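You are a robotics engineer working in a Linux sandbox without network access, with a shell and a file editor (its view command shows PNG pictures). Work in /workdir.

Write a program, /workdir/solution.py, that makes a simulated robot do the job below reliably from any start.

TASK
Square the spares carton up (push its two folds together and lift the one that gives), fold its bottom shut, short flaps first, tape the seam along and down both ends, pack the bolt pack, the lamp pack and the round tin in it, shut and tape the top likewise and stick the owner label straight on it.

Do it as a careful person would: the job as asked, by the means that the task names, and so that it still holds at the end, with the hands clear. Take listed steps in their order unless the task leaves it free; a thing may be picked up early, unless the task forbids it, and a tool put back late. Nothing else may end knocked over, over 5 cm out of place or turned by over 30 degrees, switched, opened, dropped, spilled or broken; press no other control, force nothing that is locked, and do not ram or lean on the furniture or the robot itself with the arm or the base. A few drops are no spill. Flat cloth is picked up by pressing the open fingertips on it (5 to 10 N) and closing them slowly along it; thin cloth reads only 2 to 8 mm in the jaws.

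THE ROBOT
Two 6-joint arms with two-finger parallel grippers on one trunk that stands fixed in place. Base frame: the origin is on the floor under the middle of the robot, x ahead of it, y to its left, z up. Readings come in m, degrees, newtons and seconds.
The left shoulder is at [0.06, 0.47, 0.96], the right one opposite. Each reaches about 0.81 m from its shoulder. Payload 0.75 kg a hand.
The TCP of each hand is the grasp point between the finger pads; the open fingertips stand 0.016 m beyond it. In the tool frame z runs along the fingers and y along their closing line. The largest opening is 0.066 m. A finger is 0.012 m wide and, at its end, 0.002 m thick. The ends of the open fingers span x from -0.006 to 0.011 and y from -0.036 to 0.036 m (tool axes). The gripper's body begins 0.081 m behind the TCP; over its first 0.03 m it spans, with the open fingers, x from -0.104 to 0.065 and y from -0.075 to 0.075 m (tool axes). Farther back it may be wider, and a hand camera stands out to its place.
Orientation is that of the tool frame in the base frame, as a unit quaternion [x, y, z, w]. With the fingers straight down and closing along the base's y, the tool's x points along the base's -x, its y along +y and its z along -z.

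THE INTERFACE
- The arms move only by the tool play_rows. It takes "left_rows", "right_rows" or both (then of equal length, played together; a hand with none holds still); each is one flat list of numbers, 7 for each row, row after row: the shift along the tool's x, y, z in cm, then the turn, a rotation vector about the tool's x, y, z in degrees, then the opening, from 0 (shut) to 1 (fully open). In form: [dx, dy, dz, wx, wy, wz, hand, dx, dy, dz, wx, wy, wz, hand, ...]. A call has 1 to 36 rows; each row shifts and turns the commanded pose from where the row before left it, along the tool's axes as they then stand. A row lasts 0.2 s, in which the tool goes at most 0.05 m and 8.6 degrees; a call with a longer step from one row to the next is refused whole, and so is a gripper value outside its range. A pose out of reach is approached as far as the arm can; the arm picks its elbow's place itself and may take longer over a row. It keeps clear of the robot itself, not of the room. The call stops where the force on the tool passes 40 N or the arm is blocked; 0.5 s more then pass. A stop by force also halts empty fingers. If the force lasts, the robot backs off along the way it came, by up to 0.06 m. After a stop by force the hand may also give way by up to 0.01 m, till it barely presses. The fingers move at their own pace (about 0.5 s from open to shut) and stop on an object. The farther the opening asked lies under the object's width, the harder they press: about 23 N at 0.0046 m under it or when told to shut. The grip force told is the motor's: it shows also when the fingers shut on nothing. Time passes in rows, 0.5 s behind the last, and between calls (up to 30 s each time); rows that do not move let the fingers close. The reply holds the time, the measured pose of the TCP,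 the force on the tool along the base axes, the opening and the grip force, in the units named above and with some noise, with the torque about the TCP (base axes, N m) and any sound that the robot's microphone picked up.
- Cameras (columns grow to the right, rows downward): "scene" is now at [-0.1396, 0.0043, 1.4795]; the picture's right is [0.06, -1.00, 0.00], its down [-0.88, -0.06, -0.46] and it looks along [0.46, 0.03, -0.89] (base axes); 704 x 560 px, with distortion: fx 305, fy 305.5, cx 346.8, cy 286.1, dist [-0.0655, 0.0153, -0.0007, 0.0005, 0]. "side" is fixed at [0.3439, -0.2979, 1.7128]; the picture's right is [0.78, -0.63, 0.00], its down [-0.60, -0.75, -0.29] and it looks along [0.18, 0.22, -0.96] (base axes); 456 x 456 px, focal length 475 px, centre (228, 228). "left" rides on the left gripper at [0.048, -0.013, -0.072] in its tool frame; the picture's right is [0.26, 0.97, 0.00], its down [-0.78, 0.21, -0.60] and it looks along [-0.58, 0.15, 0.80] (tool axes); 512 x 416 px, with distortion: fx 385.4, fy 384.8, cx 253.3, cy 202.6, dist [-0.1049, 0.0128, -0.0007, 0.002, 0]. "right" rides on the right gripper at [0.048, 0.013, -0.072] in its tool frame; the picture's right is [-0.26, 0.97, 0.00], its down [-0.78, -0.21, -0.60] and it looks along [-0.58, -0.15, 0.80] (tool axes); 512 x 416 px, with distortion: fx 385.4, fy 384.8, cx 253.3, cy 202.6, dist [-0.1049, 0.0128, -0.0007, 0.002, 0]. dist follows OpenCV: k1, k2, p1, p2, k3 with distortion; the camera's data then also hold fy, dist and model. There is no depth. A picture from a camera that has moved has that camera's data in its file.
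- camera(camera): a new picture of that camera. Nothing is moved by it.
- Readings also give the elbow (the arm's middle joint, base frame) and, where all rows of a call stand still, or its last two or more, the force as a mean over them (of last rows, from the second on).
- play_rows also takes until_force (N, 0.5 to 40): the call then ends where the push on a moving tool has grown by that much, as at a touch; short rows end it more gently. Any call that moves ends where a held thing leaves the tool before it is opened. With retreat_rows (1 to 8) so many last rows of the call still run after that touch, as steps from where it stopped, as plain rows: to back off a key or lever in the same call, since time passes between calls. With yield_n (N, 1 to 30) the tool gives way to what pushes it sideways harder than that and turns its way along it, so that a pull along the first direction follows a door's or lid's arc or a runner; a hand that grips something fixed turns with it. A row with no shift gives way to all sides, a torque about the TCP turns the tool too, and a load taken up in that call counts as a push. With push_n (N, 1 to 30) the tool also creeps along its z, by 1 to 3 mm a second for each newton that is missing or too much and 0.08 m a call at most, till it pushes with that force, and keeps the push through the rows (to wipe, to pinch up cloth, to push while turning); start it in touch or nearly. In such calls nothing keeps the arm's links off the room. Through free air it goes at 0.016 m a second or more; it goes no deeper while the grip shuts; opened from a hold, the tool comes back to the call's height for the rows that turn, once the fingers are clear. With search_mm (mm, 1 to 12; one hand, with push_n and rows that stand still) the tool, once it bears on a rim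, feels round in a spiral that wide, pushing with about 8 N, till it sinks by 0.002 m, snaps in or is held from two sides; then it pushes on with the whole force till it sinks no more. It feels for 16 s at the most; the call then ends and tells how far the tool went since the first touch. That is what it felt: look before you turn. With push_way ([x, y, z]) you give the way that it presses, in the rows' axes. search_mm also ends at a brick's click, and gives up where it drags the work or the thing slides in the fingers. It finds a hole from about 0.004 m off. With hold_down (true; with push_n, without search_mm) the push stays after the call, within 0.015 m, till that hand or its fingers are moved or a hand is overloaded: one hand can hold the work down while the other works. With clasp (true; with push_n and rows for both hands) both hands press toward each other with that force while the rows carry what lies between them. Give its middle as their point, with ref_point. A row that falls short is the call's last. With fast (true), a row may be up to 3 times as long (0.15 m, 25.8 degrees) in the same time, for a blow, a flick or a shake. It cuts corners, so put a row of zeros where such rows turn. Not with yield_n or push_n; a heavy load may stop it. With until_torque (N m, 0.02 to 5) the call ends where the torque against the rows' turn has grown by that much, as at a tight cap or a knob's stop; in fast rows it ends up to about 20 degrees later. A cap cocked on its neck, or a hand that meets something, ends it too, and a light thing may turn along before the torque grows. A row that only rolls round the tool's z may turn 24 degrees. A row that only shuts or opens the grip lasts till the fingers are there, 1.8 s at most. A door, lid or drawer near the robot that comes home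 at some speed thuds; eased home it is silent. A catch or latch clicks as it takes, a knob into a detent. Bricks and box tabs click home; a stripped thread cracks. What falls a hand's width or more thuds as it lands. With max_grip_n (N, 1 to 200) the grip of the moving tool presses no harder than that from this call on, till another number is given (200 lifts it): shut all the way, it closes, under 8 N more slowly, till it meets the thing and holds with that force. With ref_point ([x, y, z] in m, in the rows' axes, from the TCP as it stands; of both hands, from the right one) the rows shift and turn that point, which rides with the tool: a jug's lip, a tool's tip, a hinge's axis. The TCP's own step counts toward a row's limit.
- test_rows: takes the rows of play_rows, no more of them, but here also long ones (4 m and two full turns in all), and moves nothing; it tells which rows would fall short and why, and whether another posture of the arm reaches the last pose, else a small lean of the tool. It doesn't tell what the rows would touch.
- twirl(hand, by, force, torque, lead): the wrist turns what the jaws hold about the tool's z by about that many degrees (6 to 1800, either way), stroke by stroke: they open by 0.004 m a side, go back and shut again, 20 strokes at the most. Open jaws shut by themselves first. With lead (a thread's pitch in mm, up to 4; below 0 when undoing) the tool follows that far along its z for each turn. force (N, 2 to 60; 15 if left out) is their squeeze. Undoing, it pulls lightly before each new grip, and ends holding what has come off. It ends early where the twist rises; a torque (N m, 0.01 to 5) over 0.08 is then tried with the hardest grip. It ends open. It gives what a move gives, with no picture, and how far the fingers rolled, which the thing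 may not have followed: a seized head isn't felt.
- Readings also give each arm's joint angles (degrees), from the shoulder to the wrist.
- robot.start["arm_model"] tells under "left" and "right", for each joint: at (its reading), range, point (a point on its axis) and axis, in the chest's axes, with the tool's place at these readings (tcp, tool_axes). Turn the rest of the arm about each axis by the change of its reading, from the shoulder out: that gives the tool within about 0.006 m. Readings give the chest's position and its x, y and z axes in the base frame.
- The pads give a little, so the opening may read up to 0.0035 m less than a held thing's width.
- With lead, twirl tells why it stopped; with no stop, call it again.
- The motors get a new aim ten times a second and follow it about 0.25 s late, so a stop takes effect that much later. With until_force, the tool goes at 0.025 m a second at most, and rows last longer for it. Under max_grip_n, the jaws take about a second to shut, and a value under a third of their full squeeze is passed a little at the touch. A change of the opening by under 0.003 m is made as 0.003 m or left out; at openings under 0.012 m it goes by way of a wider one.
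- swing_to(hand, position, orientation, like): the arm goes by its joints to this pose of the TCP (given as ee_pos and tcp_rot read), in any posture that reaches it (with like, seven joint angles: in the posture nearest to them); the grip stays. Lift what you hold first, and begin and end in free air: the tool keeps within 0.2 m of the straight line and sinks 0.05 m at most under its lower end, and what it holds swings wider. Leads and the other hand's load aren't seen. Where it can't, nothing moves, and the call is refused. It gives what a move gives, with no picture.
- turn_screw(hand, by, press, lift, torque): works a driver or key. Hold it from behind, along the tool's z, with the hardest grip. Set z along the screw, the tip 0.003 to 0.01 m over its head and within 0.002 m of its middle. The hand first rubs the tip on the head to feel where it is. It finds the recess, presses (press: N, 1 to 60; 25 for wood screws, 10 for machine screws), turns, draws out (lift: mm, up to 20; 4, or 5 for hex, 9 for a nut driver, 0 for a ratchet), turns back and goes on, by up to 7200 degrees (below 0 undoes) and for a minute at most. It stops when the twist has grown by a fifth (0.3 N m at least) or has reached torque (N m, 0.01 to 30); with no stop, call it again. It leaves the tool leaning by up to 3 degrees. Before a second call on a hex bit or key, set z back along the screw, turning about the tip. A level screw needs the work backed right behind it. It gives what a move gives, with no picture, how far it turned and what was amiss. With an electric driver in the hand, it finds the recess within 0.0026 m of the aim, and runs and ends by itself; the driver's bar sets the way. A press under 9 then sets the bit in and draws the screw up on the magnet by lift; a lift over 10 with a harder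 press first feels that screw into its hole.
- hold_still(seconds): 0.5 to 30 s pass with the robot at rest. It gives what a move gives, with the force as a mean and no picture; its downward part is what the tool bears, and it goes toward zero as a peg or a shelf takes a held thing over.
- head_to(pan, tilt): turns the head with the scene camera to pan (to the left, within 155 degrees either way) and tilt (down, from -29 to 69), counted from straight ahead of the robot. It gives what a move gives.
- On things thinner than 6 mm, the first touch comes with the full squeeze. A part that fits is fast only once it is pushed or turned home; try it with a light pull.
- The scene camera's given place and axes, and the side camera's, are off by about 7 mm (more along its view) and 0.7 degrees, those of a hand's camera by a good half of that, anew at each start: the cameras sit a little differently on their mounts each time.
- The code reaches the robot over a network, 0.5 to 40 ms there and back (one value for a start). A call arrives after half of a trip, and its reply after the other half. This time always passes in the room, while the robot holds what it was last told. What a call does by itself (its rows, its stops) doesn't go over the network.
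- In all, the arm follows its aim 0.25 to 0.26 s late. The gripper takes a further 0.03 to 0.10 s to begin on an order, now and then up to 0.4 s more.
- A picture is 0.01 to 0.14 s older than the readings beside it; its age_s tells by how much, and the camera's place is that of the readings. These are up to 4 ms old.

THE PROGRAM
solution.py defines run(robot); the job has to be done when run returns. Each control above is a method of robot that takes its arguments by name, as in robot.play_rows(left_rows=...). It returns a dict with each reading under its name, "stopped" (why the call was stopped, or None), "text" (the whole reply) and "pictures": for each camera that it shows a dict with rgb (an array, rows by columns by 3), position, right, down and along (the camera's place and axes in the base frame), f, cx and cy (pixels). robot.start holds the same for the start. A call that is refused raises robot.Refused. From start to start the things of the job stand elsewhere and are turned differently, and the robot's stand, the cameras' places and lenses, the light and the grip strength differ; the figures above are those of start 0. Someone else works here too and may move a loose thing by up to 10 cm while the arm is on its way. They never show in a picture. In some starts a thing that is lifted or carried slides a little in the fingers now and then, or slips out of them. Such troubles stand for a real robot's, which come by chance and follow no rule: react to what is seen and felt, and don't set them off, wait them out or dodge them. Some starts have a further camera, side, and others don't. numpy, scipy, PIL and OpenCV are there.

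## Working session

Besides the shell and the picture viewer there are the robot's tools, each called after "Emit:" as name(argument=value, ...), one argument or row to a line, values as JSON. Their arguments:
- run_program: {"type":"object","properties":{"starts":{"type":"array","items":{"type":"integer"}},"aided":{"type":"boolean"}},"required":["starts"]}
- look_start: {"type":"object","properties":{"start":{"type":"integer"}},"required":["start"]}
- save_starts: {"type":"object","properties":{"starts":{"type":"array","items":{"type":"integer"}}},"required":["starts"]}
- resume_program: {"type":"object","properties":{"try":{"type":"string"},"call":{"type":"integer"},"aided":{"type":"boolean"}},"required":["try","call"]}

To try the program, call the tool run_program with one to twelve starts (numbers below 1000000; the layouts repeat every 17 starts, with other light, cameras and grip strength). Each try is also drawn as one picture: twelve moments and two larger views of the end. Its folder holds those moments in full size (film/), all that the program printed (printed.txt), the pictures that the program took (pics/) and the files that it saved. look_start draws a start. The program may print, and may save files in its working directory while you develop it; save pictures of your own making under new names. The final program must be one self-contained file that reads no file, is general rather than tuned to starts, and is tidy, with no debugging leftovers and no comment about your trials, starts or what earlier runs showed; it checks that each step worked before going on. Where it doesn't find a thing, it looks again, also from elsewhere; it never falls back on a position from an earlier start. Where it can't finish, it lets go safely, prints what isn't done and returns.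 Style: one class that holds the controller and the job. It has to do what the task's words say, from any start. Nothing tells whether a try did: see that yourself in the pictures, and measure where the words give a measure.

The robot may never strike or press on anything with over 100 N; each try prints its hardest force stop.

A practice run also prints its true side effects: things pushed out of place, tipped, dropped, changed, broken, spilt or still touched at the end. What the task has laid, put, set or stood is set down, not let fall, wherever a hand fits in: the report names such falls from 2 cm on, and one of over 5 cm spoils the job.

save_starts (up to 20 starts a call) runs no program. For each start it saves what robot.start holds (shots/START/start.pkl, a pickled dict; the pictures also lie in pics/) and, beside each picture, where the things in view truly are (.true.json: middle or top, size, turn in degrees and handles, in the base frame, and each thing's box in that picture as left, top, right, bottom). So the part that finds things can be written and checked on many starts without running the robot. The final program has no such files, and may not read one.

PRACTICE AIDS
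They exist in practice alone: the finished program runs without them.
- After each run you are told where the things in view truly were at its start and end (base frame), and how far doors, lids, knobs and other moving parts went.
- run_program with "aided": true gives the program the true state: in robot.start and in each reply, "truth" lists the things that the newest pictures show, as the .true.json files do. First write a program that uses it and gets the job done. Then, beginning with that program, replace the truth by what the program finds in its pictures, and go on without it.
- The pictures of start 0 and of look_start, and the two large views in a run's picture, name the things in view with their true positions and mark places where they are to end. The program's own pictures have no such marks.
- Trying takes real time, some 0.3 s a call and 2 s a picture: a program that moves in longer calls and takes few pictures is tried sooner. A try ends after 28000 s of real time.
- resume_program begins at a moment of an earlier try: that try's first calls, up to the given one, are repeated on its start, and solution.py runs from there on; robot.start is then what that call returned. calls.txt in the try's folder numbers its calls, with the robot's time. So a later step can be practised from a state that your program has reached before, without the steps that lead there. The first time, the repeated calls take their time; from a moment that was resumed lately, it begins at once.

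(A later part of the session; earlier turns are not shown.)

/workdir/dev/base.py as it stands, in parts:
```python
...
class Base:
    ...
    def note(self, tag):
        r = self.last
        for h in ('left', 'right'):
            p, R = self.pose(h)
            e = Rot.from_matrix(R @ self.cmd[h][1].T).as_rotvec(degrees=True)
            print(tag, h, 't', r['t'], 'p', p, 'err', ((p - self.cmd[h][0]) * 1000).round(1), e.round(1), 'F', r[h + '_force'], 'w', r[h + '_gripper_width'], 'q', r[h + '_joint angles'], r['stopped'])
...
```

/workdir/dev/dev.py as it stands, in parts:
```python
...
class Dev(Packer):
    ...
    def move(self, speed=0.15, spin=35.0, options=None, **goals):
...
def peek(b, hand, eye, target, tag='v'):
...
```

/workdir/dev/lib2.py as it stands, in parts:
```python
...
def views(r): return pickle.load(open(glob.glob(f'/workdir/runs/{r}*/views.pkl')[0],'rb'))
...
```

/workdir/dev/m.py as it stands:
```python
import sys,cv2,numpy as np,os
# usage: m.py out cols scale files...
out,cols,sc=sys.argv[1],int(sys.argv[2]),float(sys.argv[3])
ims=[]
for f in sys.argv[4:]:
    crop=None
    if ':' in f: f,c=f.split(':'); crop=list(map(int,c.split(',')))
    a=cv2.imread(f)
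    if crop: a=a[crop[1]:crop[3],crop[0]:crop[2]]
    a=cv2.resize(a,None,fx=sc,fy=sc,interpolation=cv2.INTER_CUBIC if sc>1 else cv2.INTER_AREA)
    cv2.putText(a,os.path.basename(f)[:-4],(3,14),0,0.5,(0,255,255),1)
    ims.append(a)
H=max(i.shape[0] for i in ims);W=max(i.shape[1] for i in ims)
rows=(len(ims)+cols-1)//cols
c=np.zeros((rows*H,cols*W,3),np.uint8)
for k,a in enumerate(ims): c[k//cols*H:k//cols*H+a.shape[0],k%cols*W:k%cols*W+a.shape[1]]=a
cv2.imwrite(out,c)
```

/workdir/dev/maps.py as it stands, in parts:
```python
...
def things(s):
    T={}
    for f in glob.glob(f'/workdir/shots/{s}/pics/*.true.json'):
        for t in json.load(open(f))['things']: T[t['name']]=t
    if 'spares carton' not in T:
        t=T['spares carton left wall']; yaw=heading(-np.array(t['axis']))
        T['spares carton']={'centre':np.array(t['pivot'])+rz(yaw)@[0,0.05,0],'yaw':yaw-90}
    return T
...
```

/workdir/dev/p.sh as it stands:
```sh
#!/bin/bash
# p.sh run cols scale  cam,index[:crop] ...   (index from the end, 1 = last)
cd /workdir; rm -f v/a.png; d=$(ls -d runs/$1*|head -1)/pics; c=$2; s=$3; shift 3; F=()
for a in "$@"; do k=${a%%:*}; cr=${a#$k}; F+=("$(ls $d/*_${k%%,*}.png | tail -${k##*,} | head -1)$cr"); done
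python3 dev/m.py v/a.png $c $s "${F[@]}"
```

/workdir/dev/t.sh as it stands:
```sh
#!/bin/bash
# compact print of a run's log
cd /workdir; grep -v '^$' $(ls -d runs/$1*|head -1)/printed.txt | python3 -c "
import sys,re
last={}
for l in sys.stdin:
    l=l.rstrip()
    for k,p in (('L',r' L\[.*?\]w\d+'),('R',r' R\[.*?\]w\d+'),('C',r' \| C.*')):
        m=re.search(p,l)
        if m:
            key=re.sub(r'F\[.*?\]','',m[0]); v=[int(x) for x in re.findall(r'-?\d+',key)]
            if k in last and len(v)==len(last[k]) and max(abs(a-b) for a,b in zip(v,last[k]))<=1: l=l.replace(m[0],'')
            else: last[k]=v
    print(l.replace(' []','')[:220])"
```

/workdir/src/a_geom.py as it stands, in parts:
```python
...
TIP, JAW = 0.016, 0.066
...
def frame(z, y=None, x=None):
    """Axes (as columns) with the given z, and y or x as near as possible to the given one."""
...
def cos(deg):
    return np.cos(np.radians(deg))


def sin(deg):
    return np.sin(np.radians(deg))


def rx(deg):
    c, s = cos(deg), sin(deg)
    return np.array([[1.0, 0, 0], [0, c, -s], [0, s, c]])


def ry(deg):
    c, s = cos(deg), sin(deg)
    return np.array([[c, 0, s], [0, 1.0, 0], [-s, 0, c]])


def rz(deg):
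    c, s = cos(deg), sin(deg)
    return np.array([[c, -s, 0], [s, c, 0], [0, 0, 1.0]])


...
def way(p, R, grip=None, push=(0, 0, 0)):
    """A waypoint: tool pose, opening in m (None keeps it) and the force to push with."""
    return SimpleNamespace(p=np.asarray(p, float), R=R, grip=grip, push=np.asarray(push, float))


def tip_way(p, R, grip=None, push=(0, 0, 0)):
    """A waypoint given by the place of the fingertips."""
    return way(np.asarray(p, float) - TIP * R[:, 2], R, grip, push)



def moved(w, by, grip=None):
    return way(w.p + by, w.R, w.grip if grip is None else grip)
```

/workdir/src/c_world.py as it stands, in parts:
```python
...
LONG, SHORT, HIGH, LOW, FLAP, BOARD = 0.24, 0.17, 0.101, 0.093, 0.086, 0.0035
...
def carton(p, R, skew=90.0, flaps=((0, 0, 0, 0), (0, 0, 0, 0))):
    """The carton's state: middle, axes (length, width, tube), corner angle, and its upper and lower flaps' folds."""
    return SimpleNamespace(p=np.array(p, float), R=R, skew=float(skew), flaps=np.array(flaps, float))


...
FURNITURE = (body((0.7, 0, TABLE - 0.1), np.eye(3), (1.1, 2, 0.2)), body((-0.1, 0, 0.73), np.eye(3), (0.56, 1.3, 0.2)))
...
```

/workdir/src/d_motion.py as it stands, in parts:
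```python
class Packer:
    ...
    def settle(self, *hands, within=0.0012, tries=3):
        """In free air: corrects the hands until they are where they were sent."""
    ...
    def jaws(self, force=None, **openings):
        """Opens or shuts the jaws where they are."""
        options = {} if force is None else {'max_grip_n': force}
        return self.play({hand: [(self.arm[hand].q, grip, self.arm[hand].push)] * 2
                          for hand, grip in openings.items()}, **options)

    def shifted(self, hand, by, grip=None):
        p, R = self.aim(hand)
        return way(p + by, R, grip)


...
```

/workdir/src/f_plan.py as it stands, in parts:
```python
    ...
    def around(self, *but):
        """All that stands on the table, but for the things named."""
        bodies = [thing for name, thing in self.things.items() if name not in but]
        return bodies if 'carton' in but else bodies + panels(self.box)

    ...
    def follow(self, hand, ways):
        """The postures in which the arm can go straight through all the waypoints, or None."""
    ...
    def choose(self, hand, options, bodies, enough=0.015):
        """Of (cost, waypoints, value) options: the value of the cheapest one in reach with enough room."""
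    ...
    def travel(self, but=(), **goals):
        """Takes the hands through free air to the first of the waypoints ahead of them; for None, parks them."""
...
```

```bash
cd /workdir && bash dev/t.sh 062 | sed 's/bb90 //;s/fb90 //;s/rb90 //;s/lb90 //'
```

```text
#265 sync | C[415 2 772] h90 r0 t0 s90 lt63 rt97
chose left room 0.0150 cost 0.0015
chose right room 0.0150 cost 0.0000
#268 pinched L[503 88 888]e[1 0 -4]F[8 -5 5]w3 R[327 -71 892]e[-1 2 0]F[2 3 6]w2
#273 held L[395 67 946]e[3 -1 0]F[0 0 -4]w40 R[476 -152 835]e[2 -1 6]F[2 -1 11]w27 | C[446 -50 772] h156 r0 t0 s90 lt91 rt97
chose left room 0.0150 cost 0.0018
#275 30 L[529 8 876]e[0 -2 -4]F[-7 13 3]w66 | C[446 -50 772] h156 r0 t0 s90 bt33 lt91 rt97
#276 60 L[519 -9 844]e[-2 -3 -3]F[-9 11 9]w66 | C[446 -50 772] h156 r-0 t0 s90 bt67 lt91 rt97
#277 folded L[523 -10 821]e[4 1 0]F[-8 10 18]w66 | C[446 -50 772] h156 r-0 t0 s90 bt90 lt91 rt97
chose right room 0.0150 cost 0.0000
#280 30 R[456 -157 877]e[0 0 -3]F[-10 -10 3]w66 | C[446 -50 772] h156 r-0 t0 s90 bt90 ft32 lt90 rt97
#281 60 R[464 -141 846]e[1 2 0]F[-7 -8 9]w66 | C[446 -50 772] h156 r-0 t0 s90 bt90 ft63 lt90 rt97
#282 folded R[466 -141 818]e[0 -3 -1]F[-12 -12 21]w66 | C[446 -50 772] h156 r0 t0 s90 bt90 ft90 lt90 rt97
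#285 astride L[411 -35 843]e[3 2 0]F[-6 11 29]w54 R[467 -140 818]e[2 -2 -1]F[-8 -9 18]w66
#288 sync | C[447 -49 772] h156 r0 t0 s90 bt90 ft90 lt91 rt97
chose right room 0.0150 cost 0.0006
#294 gripped R[471 -397 743]e[-2 1 -2]F[-6 -2 4]w22
#298 in hand R[589 -106 1061]e[0 1 -1]F[1 1 0]w22
    roller [-160, -25, 42] grip [-50, -15, 2] pitch,twist [5.8, 0.2] lean 13 M [0.05, -0.18, -0.21] w 0.0218 33.2
#299 [-0.151 -0.058 10. ] R[587 -112 965]e[1 0 3]F[2 0 -1]w22
    roller [-154, 0, -56] grip [-51, -15, 2] pitch,twist [-0.1, 0.4] lean 11 M [-0.03, -0.12, -0.22] w 0.0218 32.8
   #303 heard: rip, snap, rip, rip
#303 [-0.136 -0.002 12. ] R[563 -101 1019]e[-3 3 0]F[1 -1 -10]w22
    roller [-136, -7, -2] grip [-51, -15, 1] pitch,twist [1.9, 2.2] lean 13 M [0.18, -0.11, 0.17] w 0.0218 33.5
   #304 heard: rip
#304 [-0.104 0.012 -12. ] R[612 -125 1016]e[2 -2 -2]F[-2 1 5]w22
    roller [-101, -1, 11] grip [-52, -14, 2] pitch,twist [0.2, -0.4] lean -13 M [0.13, 0.02, -0.51] w 0.0218 32.2
   #305 heard: rip, rip
#305 [-0.035 0.012 -12. ] R[547 -96 1017]e[0 -1 -1]F[10 3 2]w22
    roller [-34, 2, 10] grip [-52, -14, 1] pitch,twist [-0.2, -0.4] lean -12 M [-0.12, 0.08, -0.51] w 0.0218 33.3
   #307 heard: rip, rip, rip, rip
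#307 [0.116 0.012 15. ] L[453 25 839]e[3 3 0]F[-7 7 25]w0 R[327 0 1033]e[0 -2 1]F[6 6 -2]w22
    roller [117, 7, 11] grip [-52, -14, -2] pitch,twist [-0.5, -0.1] lean 15 M [-0.02, 0.13, -0.12] w 0.0218 32.9
#308 [0.143 -0.009 55. ] R[190 61 959]e[0 0 3]F[0 -4 0]w22
    roller [145, 7, -9] grip [-51, -14, -3] pitch,twist [-0.3, -1.0] lean 54 M [-0.17, -0.14, -0.27] w 0.0218 33.3
   #309 heard: rip
#309 [0.136 -0.01 55. ] R[199 56 955]e[2 -2 0]F[-2 5 -3]w22
    roller [134, 8, -12] grip [-51, -14, -3] pitch,twist [-0.0, -2.2] lean 54 M [-0.23, -0.14, -0.73] w 0.0221 32.9
   #310 heard: rip, snap, rip
#310 [0.136 -0.053 52. ] R[208 53 919]e[5 -3 0]F[-4 3 0]w22
    roller [136, 6, -60] grip [-52, -15, -2] pitch,twist [0.6, -4.9] lean 49 M [-0.24, -0.13, -0.81] w 0.0224 32.9
#311 [0.136 -0.057 45. ] R[227 45 932]e[6 -3 2]F[-2 8 -12]w22
    roller [136, 4, -61] grip [-52, -15, -3] pitch,twist [0.6, -5.1] lean 42 M [0.16, 0.14, -0.67] w 0.0224 33.4
   #312 heard: snap
#312 [0.136 -0.057 40. ] R[239 40 940]e[6 -2 2]F[-1 9 -10]w22
    roller [136, 3, -60] grip [-52, -15, -2] pitch,twist [0.6, -4.7] lean 38 M [0.05, 0.19, -0.49] w 0.0224 32.7
#313 [0.186 0.04 20. ] R[247 37 1061]e[0 1 3]F[-2 0 -11]w22
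    roller [201, 0, 38] grip [-53, -14, -2] pitch,twist [0.8, -4.5] lean 16 M [0.15, 0.12, -0.09] w 0.0224 32.9
chose right room 0.0150 cost 0.0004
#321 sync
```

```bash
cd /workdir; cat > dev/e36.py <<'EOF'
RESUME = ('062_start1', 321)
def main(b):
    b.box = carton([.447,-.049,.772], rz(156), 90, [[90]*4]*2)
    u = b.box.R[:, 0]
    peek(b, 'right', b.box.p - 0.2 * u + [0, -0.05, 0.17], b.box.p - 0.12 * u)
    b.travel(right=None)
    peek(b, 'left', b.box.p + 0.22 * u + [0, 0.03, 0.19], b.box.p + 0.12 * u)
    L = b.things['label'].p
    peek(b, 'left', L + [-0.2, 0.0, 0.09], L + [-.03, 0, 0])
    peek(b, 'left', L + [-0.05, 0.2, 0.07], L + [-.03, 0, 0])
    peek(b, 'left', L + [-0.03, 0.0, 0.2], L)
QUIET = True
EOF
./mk dev/e36.py && timeout 200 python3 dev/fake.py | tail -4 | cut -c1-450
```

```text
322 v, 324 v, 325 v, 326 v, 327 v, 
robot time 24 cpu 1
least room between the arms [] palm {}
```

Emit:
resume_program(
  try="062_start1",
  call=321,
  aided=true,
)

```text
start 1: the program ran to its end; ended at 560 s after 11 calls; force stops 0; side effects: none; picture: runs/063_start1/film.png
truly, at the start (base frame, m): spares carton middle [0.445, 0.05, 0.722], turned -90.0 degrees; bolt pack middle [0.424, 0.384, 0.737], turned -80.0 degrees; spares carton inside top [0.4, 0.05, 0.808], turned -90.0 degrees; lamp pack middle [0.333, -0.32, 0.74], turned -93.0 degrees; round tin middle [0.318, 0.305, 0.735], turned -167.0 degrees; owner label middle [0.485, 0.265, 0.795], turned -90.0 degrees; spares carton back bottom flap middle [0.351, -0.12, 0.732], turned to 0.0 degrees (shut 90.0, open 0.0); label feeder middle [0.511, 0.265, 0.757], turned -90.0 degrees; spares carton left bottom flap middle [0.355, 0.085, 0.729], turned to 0.0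 degrees (shut 90.0, open 0.0); spares carton left wall middle [0.445, 0.085, 0.729], turned to 2.0 degrees (shut 90.0, open 0.0); spares carton front bottom flap middle [0.351, 0.05, 0.722], turned to 0.0 degrees (shut 90.0, open 0.0); spares carton back wall middle [0.445, -0.12, 0.732], turned to 178.0 degrees (shut 90.0, open 0.0); spares carton left top flap middle [0.535, 0.085, 0.729], turned to 0.0 degrees (shut 90.0, open 0.0); spares carton front top flap middle [0.539, 0.05, 0.722], turned to 0.0 degrees (shut 90.0, open 0.0); spares carton back top flap middle [0.539, -0.12, 0.732], turned to 0.0 degrees (shut 90.0, open 0.0)
truly, at the end (base frame, m): spares carton middle [0.412, -0.128, 0.772], turned 156.0 degrees; owner label middle [0.485, 0.265, 0.795], turned -90.0 degrees; label feeder middle [0.511, 0.265, 0.757], turned -90.0 degrees; spares carton back wall middle [0.482, 0.031, 0.772], turned to 90.2 degrees (shut 90.0, open 0.0); spares carton back top flap middle [0.464, -0.008, 0.823], turned to 90.3 degrees (shut 90.0, open 0.0); spares carton right top flap middle [0.375, -0.017, 0.814], turned to 96.8 degrees (shut 90.0, open 0.0); spares carton right wall middle [0.335, 0.0, 0.772], turned to 89.8 degrees (shut 90.0, open 0.0); spares carton left top flap middle [0.519, -0.08, 0.819], turned to 90.0 degrees (shut 90.0, open 0.0); spares carton front top flap middle [0.43, -0.089, 0.823], turned to 90.3 degrees (shut 90.0, open 0.0); red tape gun middle [0.533, -0.379, 0.749], turned -1.0 degrees
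truly, parts that move: spares carton back bottom flap turns from 90 (shut) to 0 (open) degrees: 0 at the start, 0 to 90.2 on the way, 90 at the end; spares carton left bottom flap turns from 90 (shut) to 0 (open) degrees: 0 at the start, 0 to 0 on the way, 0 at the end; spares carton left wall turns from 90 (shut) to 0 (open) degrees: 2 at the start, 2 to 89.9 on the way, 89.8 at the end; spares carton front bottom flap turns from 90 (shut) to 0 (open) degrees: 0 at the start, 0 to 90.2 on the way, 90 at the end; spares carton back wall turns from 90 (shut) to 0 (open) degrees: 178 at the start, 90.1 to 178 on the way, 90.2 at the end; spares carton left top flap turns from 90 (shut) to 0 (open) degrees: 0 at the start, 0 to 91.4 on the way, 90 at the end; spares carton front top flap turns from 90 (shut) to 0 (open) degrees: 0 at the start, -0.3 to 90.4 on the way, 90.3 at the end; spares carton back top flap turns from 90 (shut) to 0 (open) degrees: 0 at the start, -0.3 to 90.4 on the way, 90.3 at the end
```

```bash
cd /workdir && bash dev/t.sh 063 | cut -c1-100; bash dev/p.sh 063 3 0.9 right,1 left,4 left,3 left,2 left,1; cat > /tmp/a.py <<'EOF'
exec(open('/workdir/dev/lib2.py').read())
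T={}
for v in views('063'): T.update(v.truth)
print(list(T)); print(T['owner label']); print(T['label feeder'])
EOF
python3 /tmp/a.py
```

```text
#323 v R[599 -142 868]e[0 -1 -1]F[-16 -4 2]w50 | C[447 -49 772] h156 r0 t0 s90 bt90 ft90 lt90 rt97
#326 v L[279 44 886]e[-1 0 1]F[-4 9 -2]w0
#328 v L[364 266 844]e[2 -2 1]F[4 -5 -5]w0
#330 v L[442 382 833]e[0 -1 0]F[-1 -1 -4]w0 | C[447 -49 772] h156 r0 t0 s90 bt90 rt97
#332 v L[468 265 908]e[-2 -2 0]F[0 0 -4]w0 | C[447 -49 772] h156 r0 t0 s90 bt90 ft90 lt90 rt97
['', 'bolt pack', 'lamp pack', 'owner label', 'left top flap', 'left wall', 'front top flap', 'back top flap', 'back wall', 'leaflet', 'right top flap', 'red tape gun', 'right wall', 'label feeder']
{'name': 'owner label', 'centre': [0.485, 0.265, 0.795], 'size': [0.076, 0.114, 0.0], 'yaw': -90.0, 'tilt': 0, 'foot_top_z': [0.794, 0.796]}
{'name': 'label feeder', 'centre': [0.511, 0.265, 0.757], 'size': [0.12, 0.118, 0.075], 'yaw': -90.0, 'tilt': 0, 'foot_top_z': [0.72, 0.795]}
```

View /workdir/v/a.png

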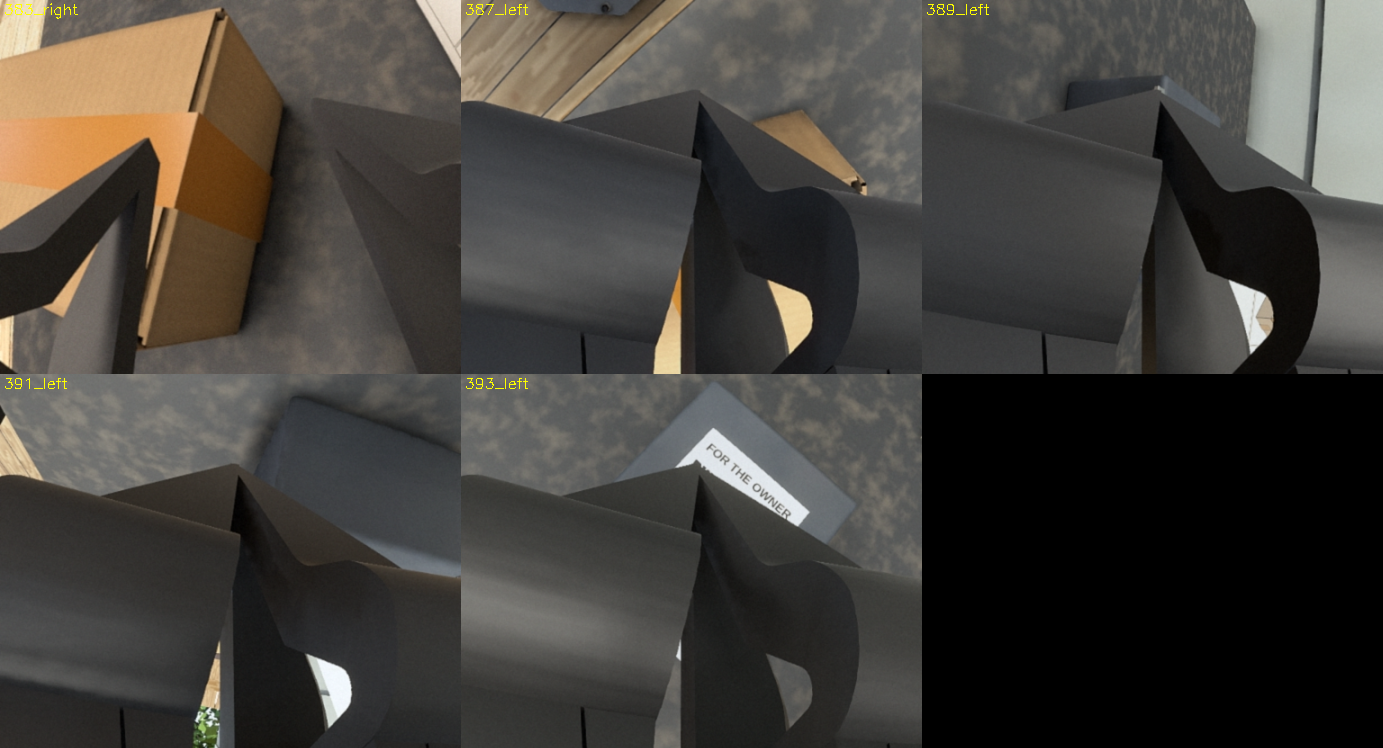

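```bash
cd /workdir && cat > dev/e36.py <<'EOF'
RESUME = ('062_start1', 321)
WATCH = ['owner label']
def main(b):
    b.box = carton([.447,-.049,.772], rz(156), 90, [[90]*4]*2)
    L = b.things['label']; Q = L.R @ rz(90)
    options = []
    for side in (1, -1):
        R = Q @ ry(25) @ frame(X, y=side * Z)
        hold = tip_way(L.p + Q @ [-0.057 + 0.016, 0, -0.002], R, 0.03)
        ways = [moved(hold, -0.04 * R[:, 2] - 0.008 * Z), hold, moved(hold, 0.1 * Z)]
        print(side, np.round(b.follow('left', ways) or 0))
        options.append((0, ways, ways))
    ways = b.choose('left', options, [*FURNITURE, *b.around('label', 'feeder')])
    b.jaws(right=JAW)
    peek(b, 'right', L.p + [-0.05, -0.22, 0.12], L.p + [-.03, 0, 0.02])
    b.travel(left=ways); b.settle('left')
    b.note('before', ['left'])
    b.move(left=ways[1], speed=0.05)
    b.note('at', ['left', 'right'])
    b.jaws(left=0.0)
    b.note('shut', ['right'])
    for k in range(3):
        b.move(left=b.shifted('left', [-0.01, 0, 0.025]), speed=0.04)
        b.note('up', ['right']); print(b.T().get('owner label'))
QUIET = True
EOF
./mk dev/e36.py && timeout 200 python3 dev/fake.py | tail -14 | cut -c1-450
```

```text
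1 [[  54.   31.  139.   58.  -59.  -99.]
 [  48.   34.  134.   53.  -57. -101.]
 [  48.   13.  136.   66.  -47. -121.]]
-1 [[ 54.  31. 139.  58. -59.  81.]
 [ 48.  34. 134.  53. -57.  79.]
 [ 48.  13. 136.  66. -47.  59.]]
chose left room 0.0150 cost 0.0000
323 v, 327 before, 328 at, 329 shut, 330 up, None
331 up, None
332 up, None

robot time 22 cpu 1
least room between the arms [] palm {}
```

Emit:
resume_program(
  try="062_start1",
  call=321,
  aided=true,
)

```text
start 1: the program ran to its end; ended at 558 s after 19 calls; force stops 0; side effects: spares label is still touched; picture: runs/064_start1/film.png
truly, at the start (base frame, m): spares carton middle [0.445, 0.05, 0.722], turned -90.0 degrees; bolt pack middle [0.424, 0.384, 0.737], turned -80.0 degrees; spares carton inside top [0.4, 0.05, 0.808], turned -90.0 degrees; lamp pack middle [0.333, -0.32, 0.74], turned -93.0 degrees; round tin middle [0.318, 0.305, 0.735], turned -167.0 degrees; owner label middle [0.485, 0.265, 0.795], turned -90.0 degrees; spares carton back bottom flap middle [0.351, -0.12, 0.732], turned to 0.0 degrees (shut 90.0, open 0.0); label feeder middle [0.511, 0.265, 0.757], turned -90.0 degrees; spares carton left bottom flap middle [0.355, 0.085, 0.729], turned to 0.0 degrees (shut 90.0, open 0.0); spares carton left wall middle [0.445, 0.085, 0.729], turned to 2.0 degrees (shut 90.0, open 0.0); spares carton front bottom flap middle [0.351, 0.05, 0.722], turned to 0.0 degrees (shut 90.0, open 0.0); spares carton back wall middle [0.445, -0.12, 0.732], turned to 178.0 degrees (shut 90.0, open 0.0); spares carton left top flap middle [0.535, 0.085, 0.729], turned to 0.0 degrees (shut 90.0, open 0.0); spares carton front top flap middle [0.539, 0.05, 0.722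], turned to 0.0 degrees (shut 90.0, open 0.0); spares carton back top flap middle [0.539, -0.12, 0.732], turned to 0.0 degrees (shut 90.0, open 0.0)
truly, at the end (base frame, m): spares carton middle [0.412, -0.128, 0.772], turned 156.0 degrees; owner label middle [0.445, 0.263, 0.84], turned -90.0 degrees; spares carton back wall middle [0.482, 0.031, 0.772], turned to 90.2 degrees (shut 90.0, open 0.0); spares carton back top flap middle [0.464, -0.008, 0.823], turned to 90.3 degrees (shut 90.0, open 0.0); label feeder middle [0.511, 0.265, 0.757], turned -90.0 degrees; spares carton right top flap middle [0.375, -0.017, 0.814], turned to 96.8 degrees (shut 90.0, open 0.0); spares carton right wall middle [0.335, 0.0, 0.772], turned to 89.8 degrees (shut 90.0, open 0.0); spares carton front top flap middle [0.43, -0.089, 0.823], turned to 90.3 degrees (shut 90.0, open 0.0); spares carton left top flap middle [0.519, -0.08, 0.819], turned to 90.0 degrees (shut 90.0, open 0.0); leaflet middle [0.804, -0.035, 0.853], turned -90.0 degrees
truly, parts that move: spares carton back bottom flap turns from 90 (shut) to 0 (open) degrees: 0 at the start, 0 to 0 on the way, 0 at the end; spares carton left bottom flap turns from 90 (shut) to 0 (open) degrees: 0 at the start, 0 to 0 on the way, 0 at the end; spares carton left wall turns from 90 (shut) to 0 (open) degrees: 2 at the start, 2 to 2 on the way, 2 at the end; spares carton front bottom flap turns from 90 (shut) to 0 (open) degrees: 0 at the start, 0 to 0 on the way, 0 at the end; spares carton back wall turns from 90 (shut) to 0 (open) degrees: 178 at the start, 90.2 to 178 on the way, 90.2 at the end; spares carton left top flap turns from 90 (shut) to 0 (open) degrees: 0 at the start, 0 to 90 on the way, 90 at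 the end; spares carton front top flap turns from 90 (shut) to 0 (open) degrees: 0 at the start, 0 to 90.3 on the way, 90.3 at the end; spares carton back top flap turns from 90 (shut) to 0 (open) degrees: 0 at the start, 0 to 90.3 on the way, 90.3 at the end
```

```bash
cd /workdir && bash dev/t.sh 064 | tail -12 | cut -c1-220; bash dev/p.sh 064 4 0.75 left,2 left,1 right,6 right,5 right,4 right,3 right,2 right,1
```

```text
 [ 48.  13. 136.  66. -47.  59.]]
chose left room 0.0150 cost 0.0000
#324 v R[442 125 873]e[-1 1 -4]F[-8 -13 0]w66 | C[447 -49 772] h156 r-0 t0 s90 bt90 ft90 lt90 rt97 owne[485 265 795]y-90
#329 before L[394 266 809]e[1 1 0]F[3 -2 -8]w30
#332 at L[429 267 800]e[-1 2 0]F[-4 2 4]w30 R[444 126 874]e[0 2 -3]F[-3 -4 1]w66
#334 shut L[430 266 804]e[0 1 5]F[-12 6 10]w3 | C[447 -49 772] h156 r-0 t0 s90 bt90 ft90 lt90 rt97 owne[486 265 798]y-90
#336 up L[420 265 825]e[0 0 0]F[3 -2 -7]w0 | C[447 -49 772] h156 r-0 t0 s90 bt90 ft90 lt90 rt97 owne[474 264 810]y-90
{'name': 'owner label', 'centre': [0.474, 0.264, 0.81], 'size': [0.076, 0.114, 0.0], 'yaw': -90.0, 'tilt': 14, 'foot_top_z': [0.795, 0.824]}
#338 up L[409 265 849]e[0 0 -1]F[3 -3 -6]w0 | C[447 -49 772] h156 r-0 t0 s90 bt90 ft90 lt90 rt97 owne[459 264 821]y-90
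{'name': 'owner label', 'centre': [0.459, 0.264, 0.821], 'size': [0.076, 0.114, 0.0], 'yaw': -90.0, 'tilt': 29, 'foot_top_z': [0.795, 0.848]}
#340 up L[400 265 875]e[1 0 0]F[4 -2 -6]w0 | C[447 -49 772] h156 r-0 t0 s90 bt90 ft90 lt90 rt97 owne[445 263 840]y-90
{'name': 'owner label', 'centre': [0.445, 0.263, 0.84], 'size': [0.076, 0.114, 0.0], 'yaw': -90.0, 'tilt': 39, 'foot_top_z': [0.807, 0.873]}
```

View /workdir/v/a.png

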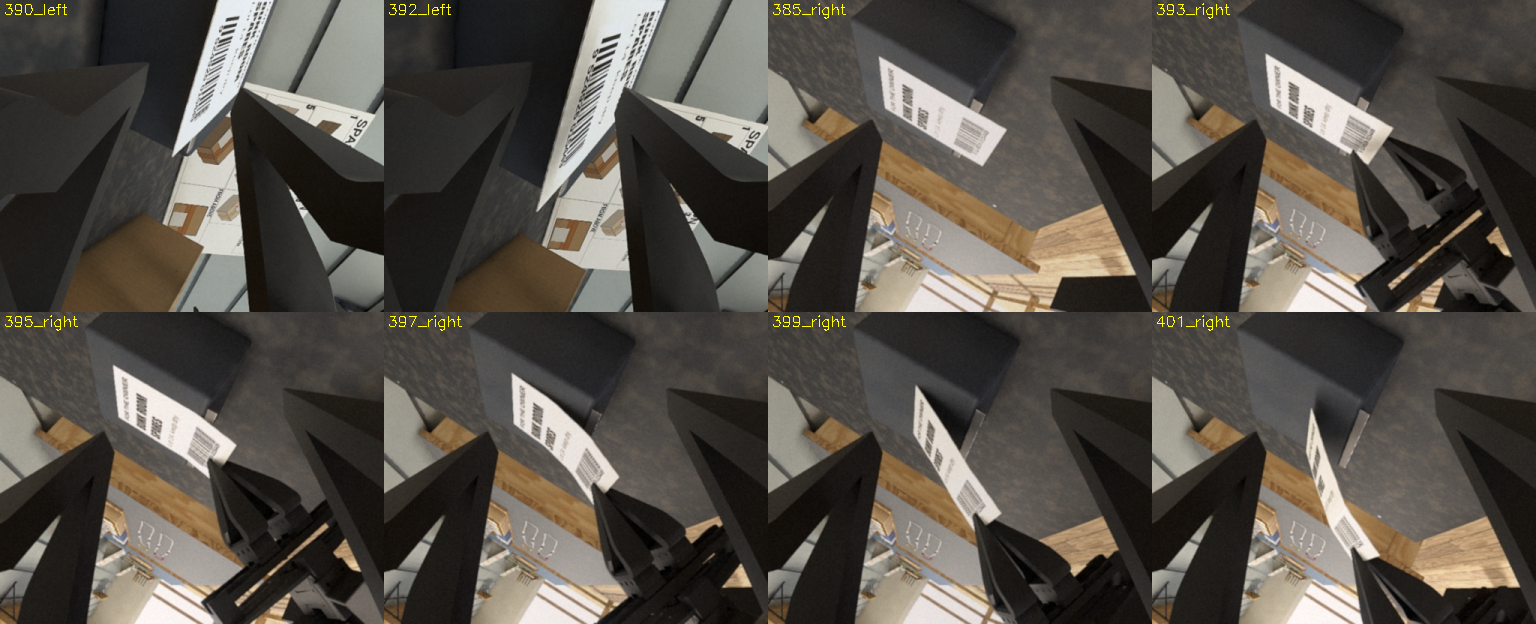

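```bash
cd /workdir && cat > src/l_label.py <<'EOF'

    # ------------------------------------------------------------- labelling

    def on_label(self, along, across, height):
        """A spot by its place from the middle of where the label belongs: lengthwise, beside the seam."""
        return self.box.p + self.box.R @ [along, 0.042 + across, (HIGH + BOARD) / 2 + height]

    def laying(self, side):
        """The waypoints that bring the hanging label's free end onto the carton and lower the rest about it."""
        return [way(self.on_label(0.1125 * cos(slope) - 0.057, 0, 0.1125 * sin(slope) + lift),
                    self.box.R @ rz(180) @ ry(tilt) @ frame(X, y=side * Z), 0.0)
                for slope, tilt, lift in ((37, 25, 0.03), (37, 25, 0), (28, 24, 0), (20, 24, 0), (12, 26, 0), (6, 29, 0))]

    def take_label(self):
        """Pinches the label where it stands out from the feeder, and peels it off."""
        label, options = self.things['label'], []
        for side in (1, -1):
            R = label.R @ ry(25) @ frame(X, y=side * Z)
            hold = tip_way(label.p + label.R @ [-0.041, 0, -0.002], R, 0.03)
            ways = [moved(hold, -0.035 * R[:, 2] - 0.008 * Z), hold, moved(hold, label.R @ [-0.03, 0, 0.075], 0.0),
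                    moved(hold, label.R @ [-0.03, 0, 0.13], 0.0)]
            options.append((0.0, ways + self.laying(side), (ways, side)))
        ways, side = self.choose('left', options, [*FURNITURE, *self.around('label', 'feeder', 'carton')])
        self.travel(left=ways + self.laying(side))
        self.settle('left')
        self.move(left=ways[1], speed=0.05)
        self.jaws(left=0.0)
        self.move(left=ways[2:], speed=0.05)
        del self.things['label']
        return side

    def stroke(self, along, across, height=0.0, force=0.0):
        """The waypoint of the right hand's two fingertips on the label, leant so that they glide."""
        R = self.box.R @ rx(-24) @ frame(-Z, x=Y)
        return tip_way(self.on_label(along, across, height) - 0.009 * R[:, 0], R, 0.03, -force * Z)

    def stick_label(self, side):
        ways = self.laying(side)
        self.move(left=ways[0], speed=0.12)
        self.settle('left')
        self.note('above', ['scene'])
        self.move(left=ways[1], speed=0.03)
        self.note('touch', ['scene'])
        self.move(left=ways[2:], speed=0.03)
        self.note('laid', ['scene'])
        self.travel(right=[self.stroke(-0.03, 0, 0.03)])
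        self.move(right=[self.stroke(-0.03, 0), self.stroke(-0.03, 0, force=8), self.stroke(-0.01, 0, force=8)], speed=0.04)
        self.note('pressed', ['right'])
        self.move(left=self.shifted('left', 0.004 * Z, 0.012))
        self.note('open', ['right'])
        self.move(left=[self.shifted('left', self.box.R @ by) for by in ([0.03, 0, 0], [0.05, 0, 0.03])], speed=0.03)
        self.note('off', ['right'])
        self.travel(left=None)
        for across in (0, 0.025, -0.025):
            self.move(speed=0.05, right=[self.stroke(along, across, force=8) for along in (0, 0.037, -0.037, 0)])
            self.note('wiped', ['right'])
        self.move(right=self.stroke(0, -0.025, 0.05))
EOF
cat > dev/e36.py <<'EOF'
RESUME = ('062_start1', 321)
WATCH = ['owner label']
def main(b):
    b.box = carton([.447,-.049,.772], rz(156), 90, [[90]*4]*2)
    L = b.things['label']; L.R = L.R @ rz(90); L.size = L.size[[1, 0, 2]]
    N = b.note
    def note(tag, cams=()):
        N(tag, cams)
        if cams and 'owner label' in b.T(): print('    ', {k: b.T()['owner label'][k] for k in ('tilt', 'foot_top_z')})
    b.note = note
    b.stick_label(b.take_label())
    b.travel(left=None, right=None)
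    b.note('end', ['scene', 'side'])
QUIET = True
EOF
./mk dev/e36.py && timeout 200 python3 dev/fake.py | tail -14 | cut -c1-450
```

```text
chose left room 0.0150 cost 0.0000
332 above, 333 touch, 334 laid, 336 pressed, 337 open, 338 off, 340 wiped, 341 wiped, 342 wiped, 344 end, 
robot time 61 cpu 2
least room between the arms [(335, 0.005), (336, -0.0), (337, 0.004)] palm {}
```

```bash
cd /workdir && sed -i 's/self.stroke(-0.01, 0, force=8)/self.stroke(-0.02, 0, force=8)/' src/l_label.py && ./mk dev/e36.py && timeout 200 python3 dev/fake.py | tail -1
```

```text
least room between the arms [(335, 0.014), (336, 0.008), (337, 0.013)] palm {}
```

Emit:
resume_program(
  try="062_start1",
  call=321,
  aided=true,
)

```text
start 1: the program ran to its end; ended at 594 s after 32 calls; force stops 0; side effects: none; picture: runs/065_start1/film.png
truly, at the start (base frame, m): spares carton middle [0.445, 0.05, 0.722], turned -90.0 degrees; bolt pack middle [0.424, 0.384, 0.737], turned -80.0 degrees; spares carton inside top [0.4, 0.05, 0.808], turned -90.0 degrees; lamp pack middle [0.333, -0.32, 0.74], turned -93.0 degrees; round tin middle [0.318, 0.305, 0.735], turned -167.0 degrees; owner label middle [0.485, 0.265, 0.795], turned -90.0 degrees; spares carton back bottom flap middle [0.351, -0.12, 0.732], turned to 0.0 degrees (shut 90.0, open 0.0); label feeder middle [0.511, 0.265, 0.757], turned -90.0 degrees; spares carton left bottom flap middle [0.355, 0.085, 0.729], turned to 0.0 degrees (shut 90.0, open 0.0); spares carton left wall middle [0.445, 0.085, 0.729], turned to 2.0 degrees (shut 90.0, open 0.0); spares carton front bottom flap middle [0.351, 0.05, 0.722], turned to 0.0 degrees (shut 90.0, open 0.0); spares carton back wall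 middle [0.445, -0.12, 0.732], turned to 178.0 degrees (shut 90.0, open 0.0); spares carton left top flap middle [0.535, 0.085, 0.729], turned to 0.0 degrees (shut 90.0, open 0.0); spares carton front top flap middle [0.539, 0.05, 0.722], turned to 0.0 degrees (shut 90.0, open 0.0); spares carton back top flap middle [0.539, -0.12, 0.732], turned to 0.0 degrees (shut 90.0, open 0.0)
truly, at the end (base frame, m): spares carton middle [0.425, -0.083, 0.772], turned 148.0 degrees; owner label middle [0.452, -0.049, 0.826], turned -122.0 degrees; red tape gun middle [0.533, -0.379, 0.749], turned -1.0 degrees; label feeder middle [0.511, 0.265, 0.757], turned -90.0 degrees
truly, parts that move: spares carton back bottom flap turns from 90 (shut) to 0 (open) degrees: 0 at the start, 0 to 0 on the way, 0 at the end; spares carton left bottom flap turns from 90 (shut) to 0 (open) degrees: 0 at the start, 0 to 0 on the way, 0 at the end; spares carton left wall turns from 90 (shut) to 0 (open) degrees: 2 at the start, 2 to 89.8 on the way, 89.8 at the end; spares carton front bottom flap turns from 90 (shut) to 0 (open) degrees: 0 at the start, 0 to 0 on the way, 0 at the end; spares carton back wall turns from 90 (shut) to 0 (open) degrees: 178 at the start, 90.2 to 178 on the way, 90.2 at the end; spares carton left top flap turns from 90 (shut) to 0 (open) degrees: 0 at the start, 0 to 90 on the way, 90 at the end; spares carton front top flap turns from 90 (shut) to 0 (open) degrees: 0 at the start, 0 to 90.3 on the way, 90.3 at the end; spares carton back top flap turns from 90 (shut) to 0 (open) degrees: 0 at the start, 0 to 90.3 on the way, 90.2 at the end
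```

```bash
cd /workdir && bash dev/t.sh 065 | sed 's/ bt90.*rt97//' | cut -c1-220; bash dev/p.sh 065 4 0.75 right,6 right,5 right,4 right,3 right,1 scene,2:150,130,550,450 side,1 scene,1:150,130,550,450
```

```text
chose left room 0.0150 cost 0.0000
#331 above L[400 -74 921]e[0 0 -1]F[-3 10 2]w0 R[293 -471 1059]e[-2 0 0]F[3 0 2]w50 | C[447 -49 772] h156 r-0 t0 s90 owne[444 -94 886]y-114
     {'tilt': 39, 'foot_top_z': [0.853, 0.919]}
#333 touch L[400 -75 891]e[0 -1 -1]F[2 -1 3]w0 | C[447 -49 772] h156 r-0 t0 s90 owne[446 -96 857]y-114
     {'tilt': 38, 'foot_top_z': [0.824, 0.889]}
#335 laid L[383 -68 845]e[3 -3 9]F[-5 9 8]w0 | C[446 -48 772] h157 r-0 t0 s90 owne[435 -91 834]y-114
     {'tilt': 0, 'foot_top_z': [0.824, 0.843]}
#338 pressed R[454 -98 843]e[5 -4 1]F[10 6 7]w29
     {'tilt': 0, 'foot_top_z': [0.824, 0.843]}
#340 open L[382 -67 842]e[2 -2 2]F[2 -4 -6]w12 | C[446 -49 772] h157 r-0 t0 s90 owne[434 -91 829]y-114
     {'tilt': 0, 'foot_top_z': [0.824, 0.834]}
#342 off L[335 -47 869]e[1 -2 -1]F[4 -8 -6]w12 | C[446 -49 772] h157 r-0 t0 s90 owne[434 -91 826]y-114
     {'tilt': 0, 'foot_top_z': [0.824, 0.828]}
#345 wiped L[293 470 1057]e[-2 -1 -2]F[2 0 0]w12 R[439 -93 844]e[8 -7 1]F[9 6 8]w29 | C[443 -41 772] h154 r0 t0 s90 owne[430 -83 826]y-116
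     {'tilt': 0, 'foot_top_z': [0.824, 0.827]}
#347 wiped R[429 -116 844]e[9 -7 1]F[10 5 7]w29 | C[449 -56 772] h150 r-0 t0 s90 owne[432 -96 826]y-120
     {'tilt': 0, 'foot_top_z': [0.824, 0.827]}
#349 wiped R[449 -69 844]e[8 -6 1]F[10 6 8]w29 | C[471 -9 772] h149 r-0 t0 s90 owne[453 -49 826]y-122
     {'tilt': 0, 'foot_top_z': [0.824, 0.827]}
#353 end R[294 -471 1061]e[0 0 2]F[5 0 4]w30 owne[452 -49 826]y-122
     {'tilt': 0, 'foot_top_z': [0.824, 0.827]}
```

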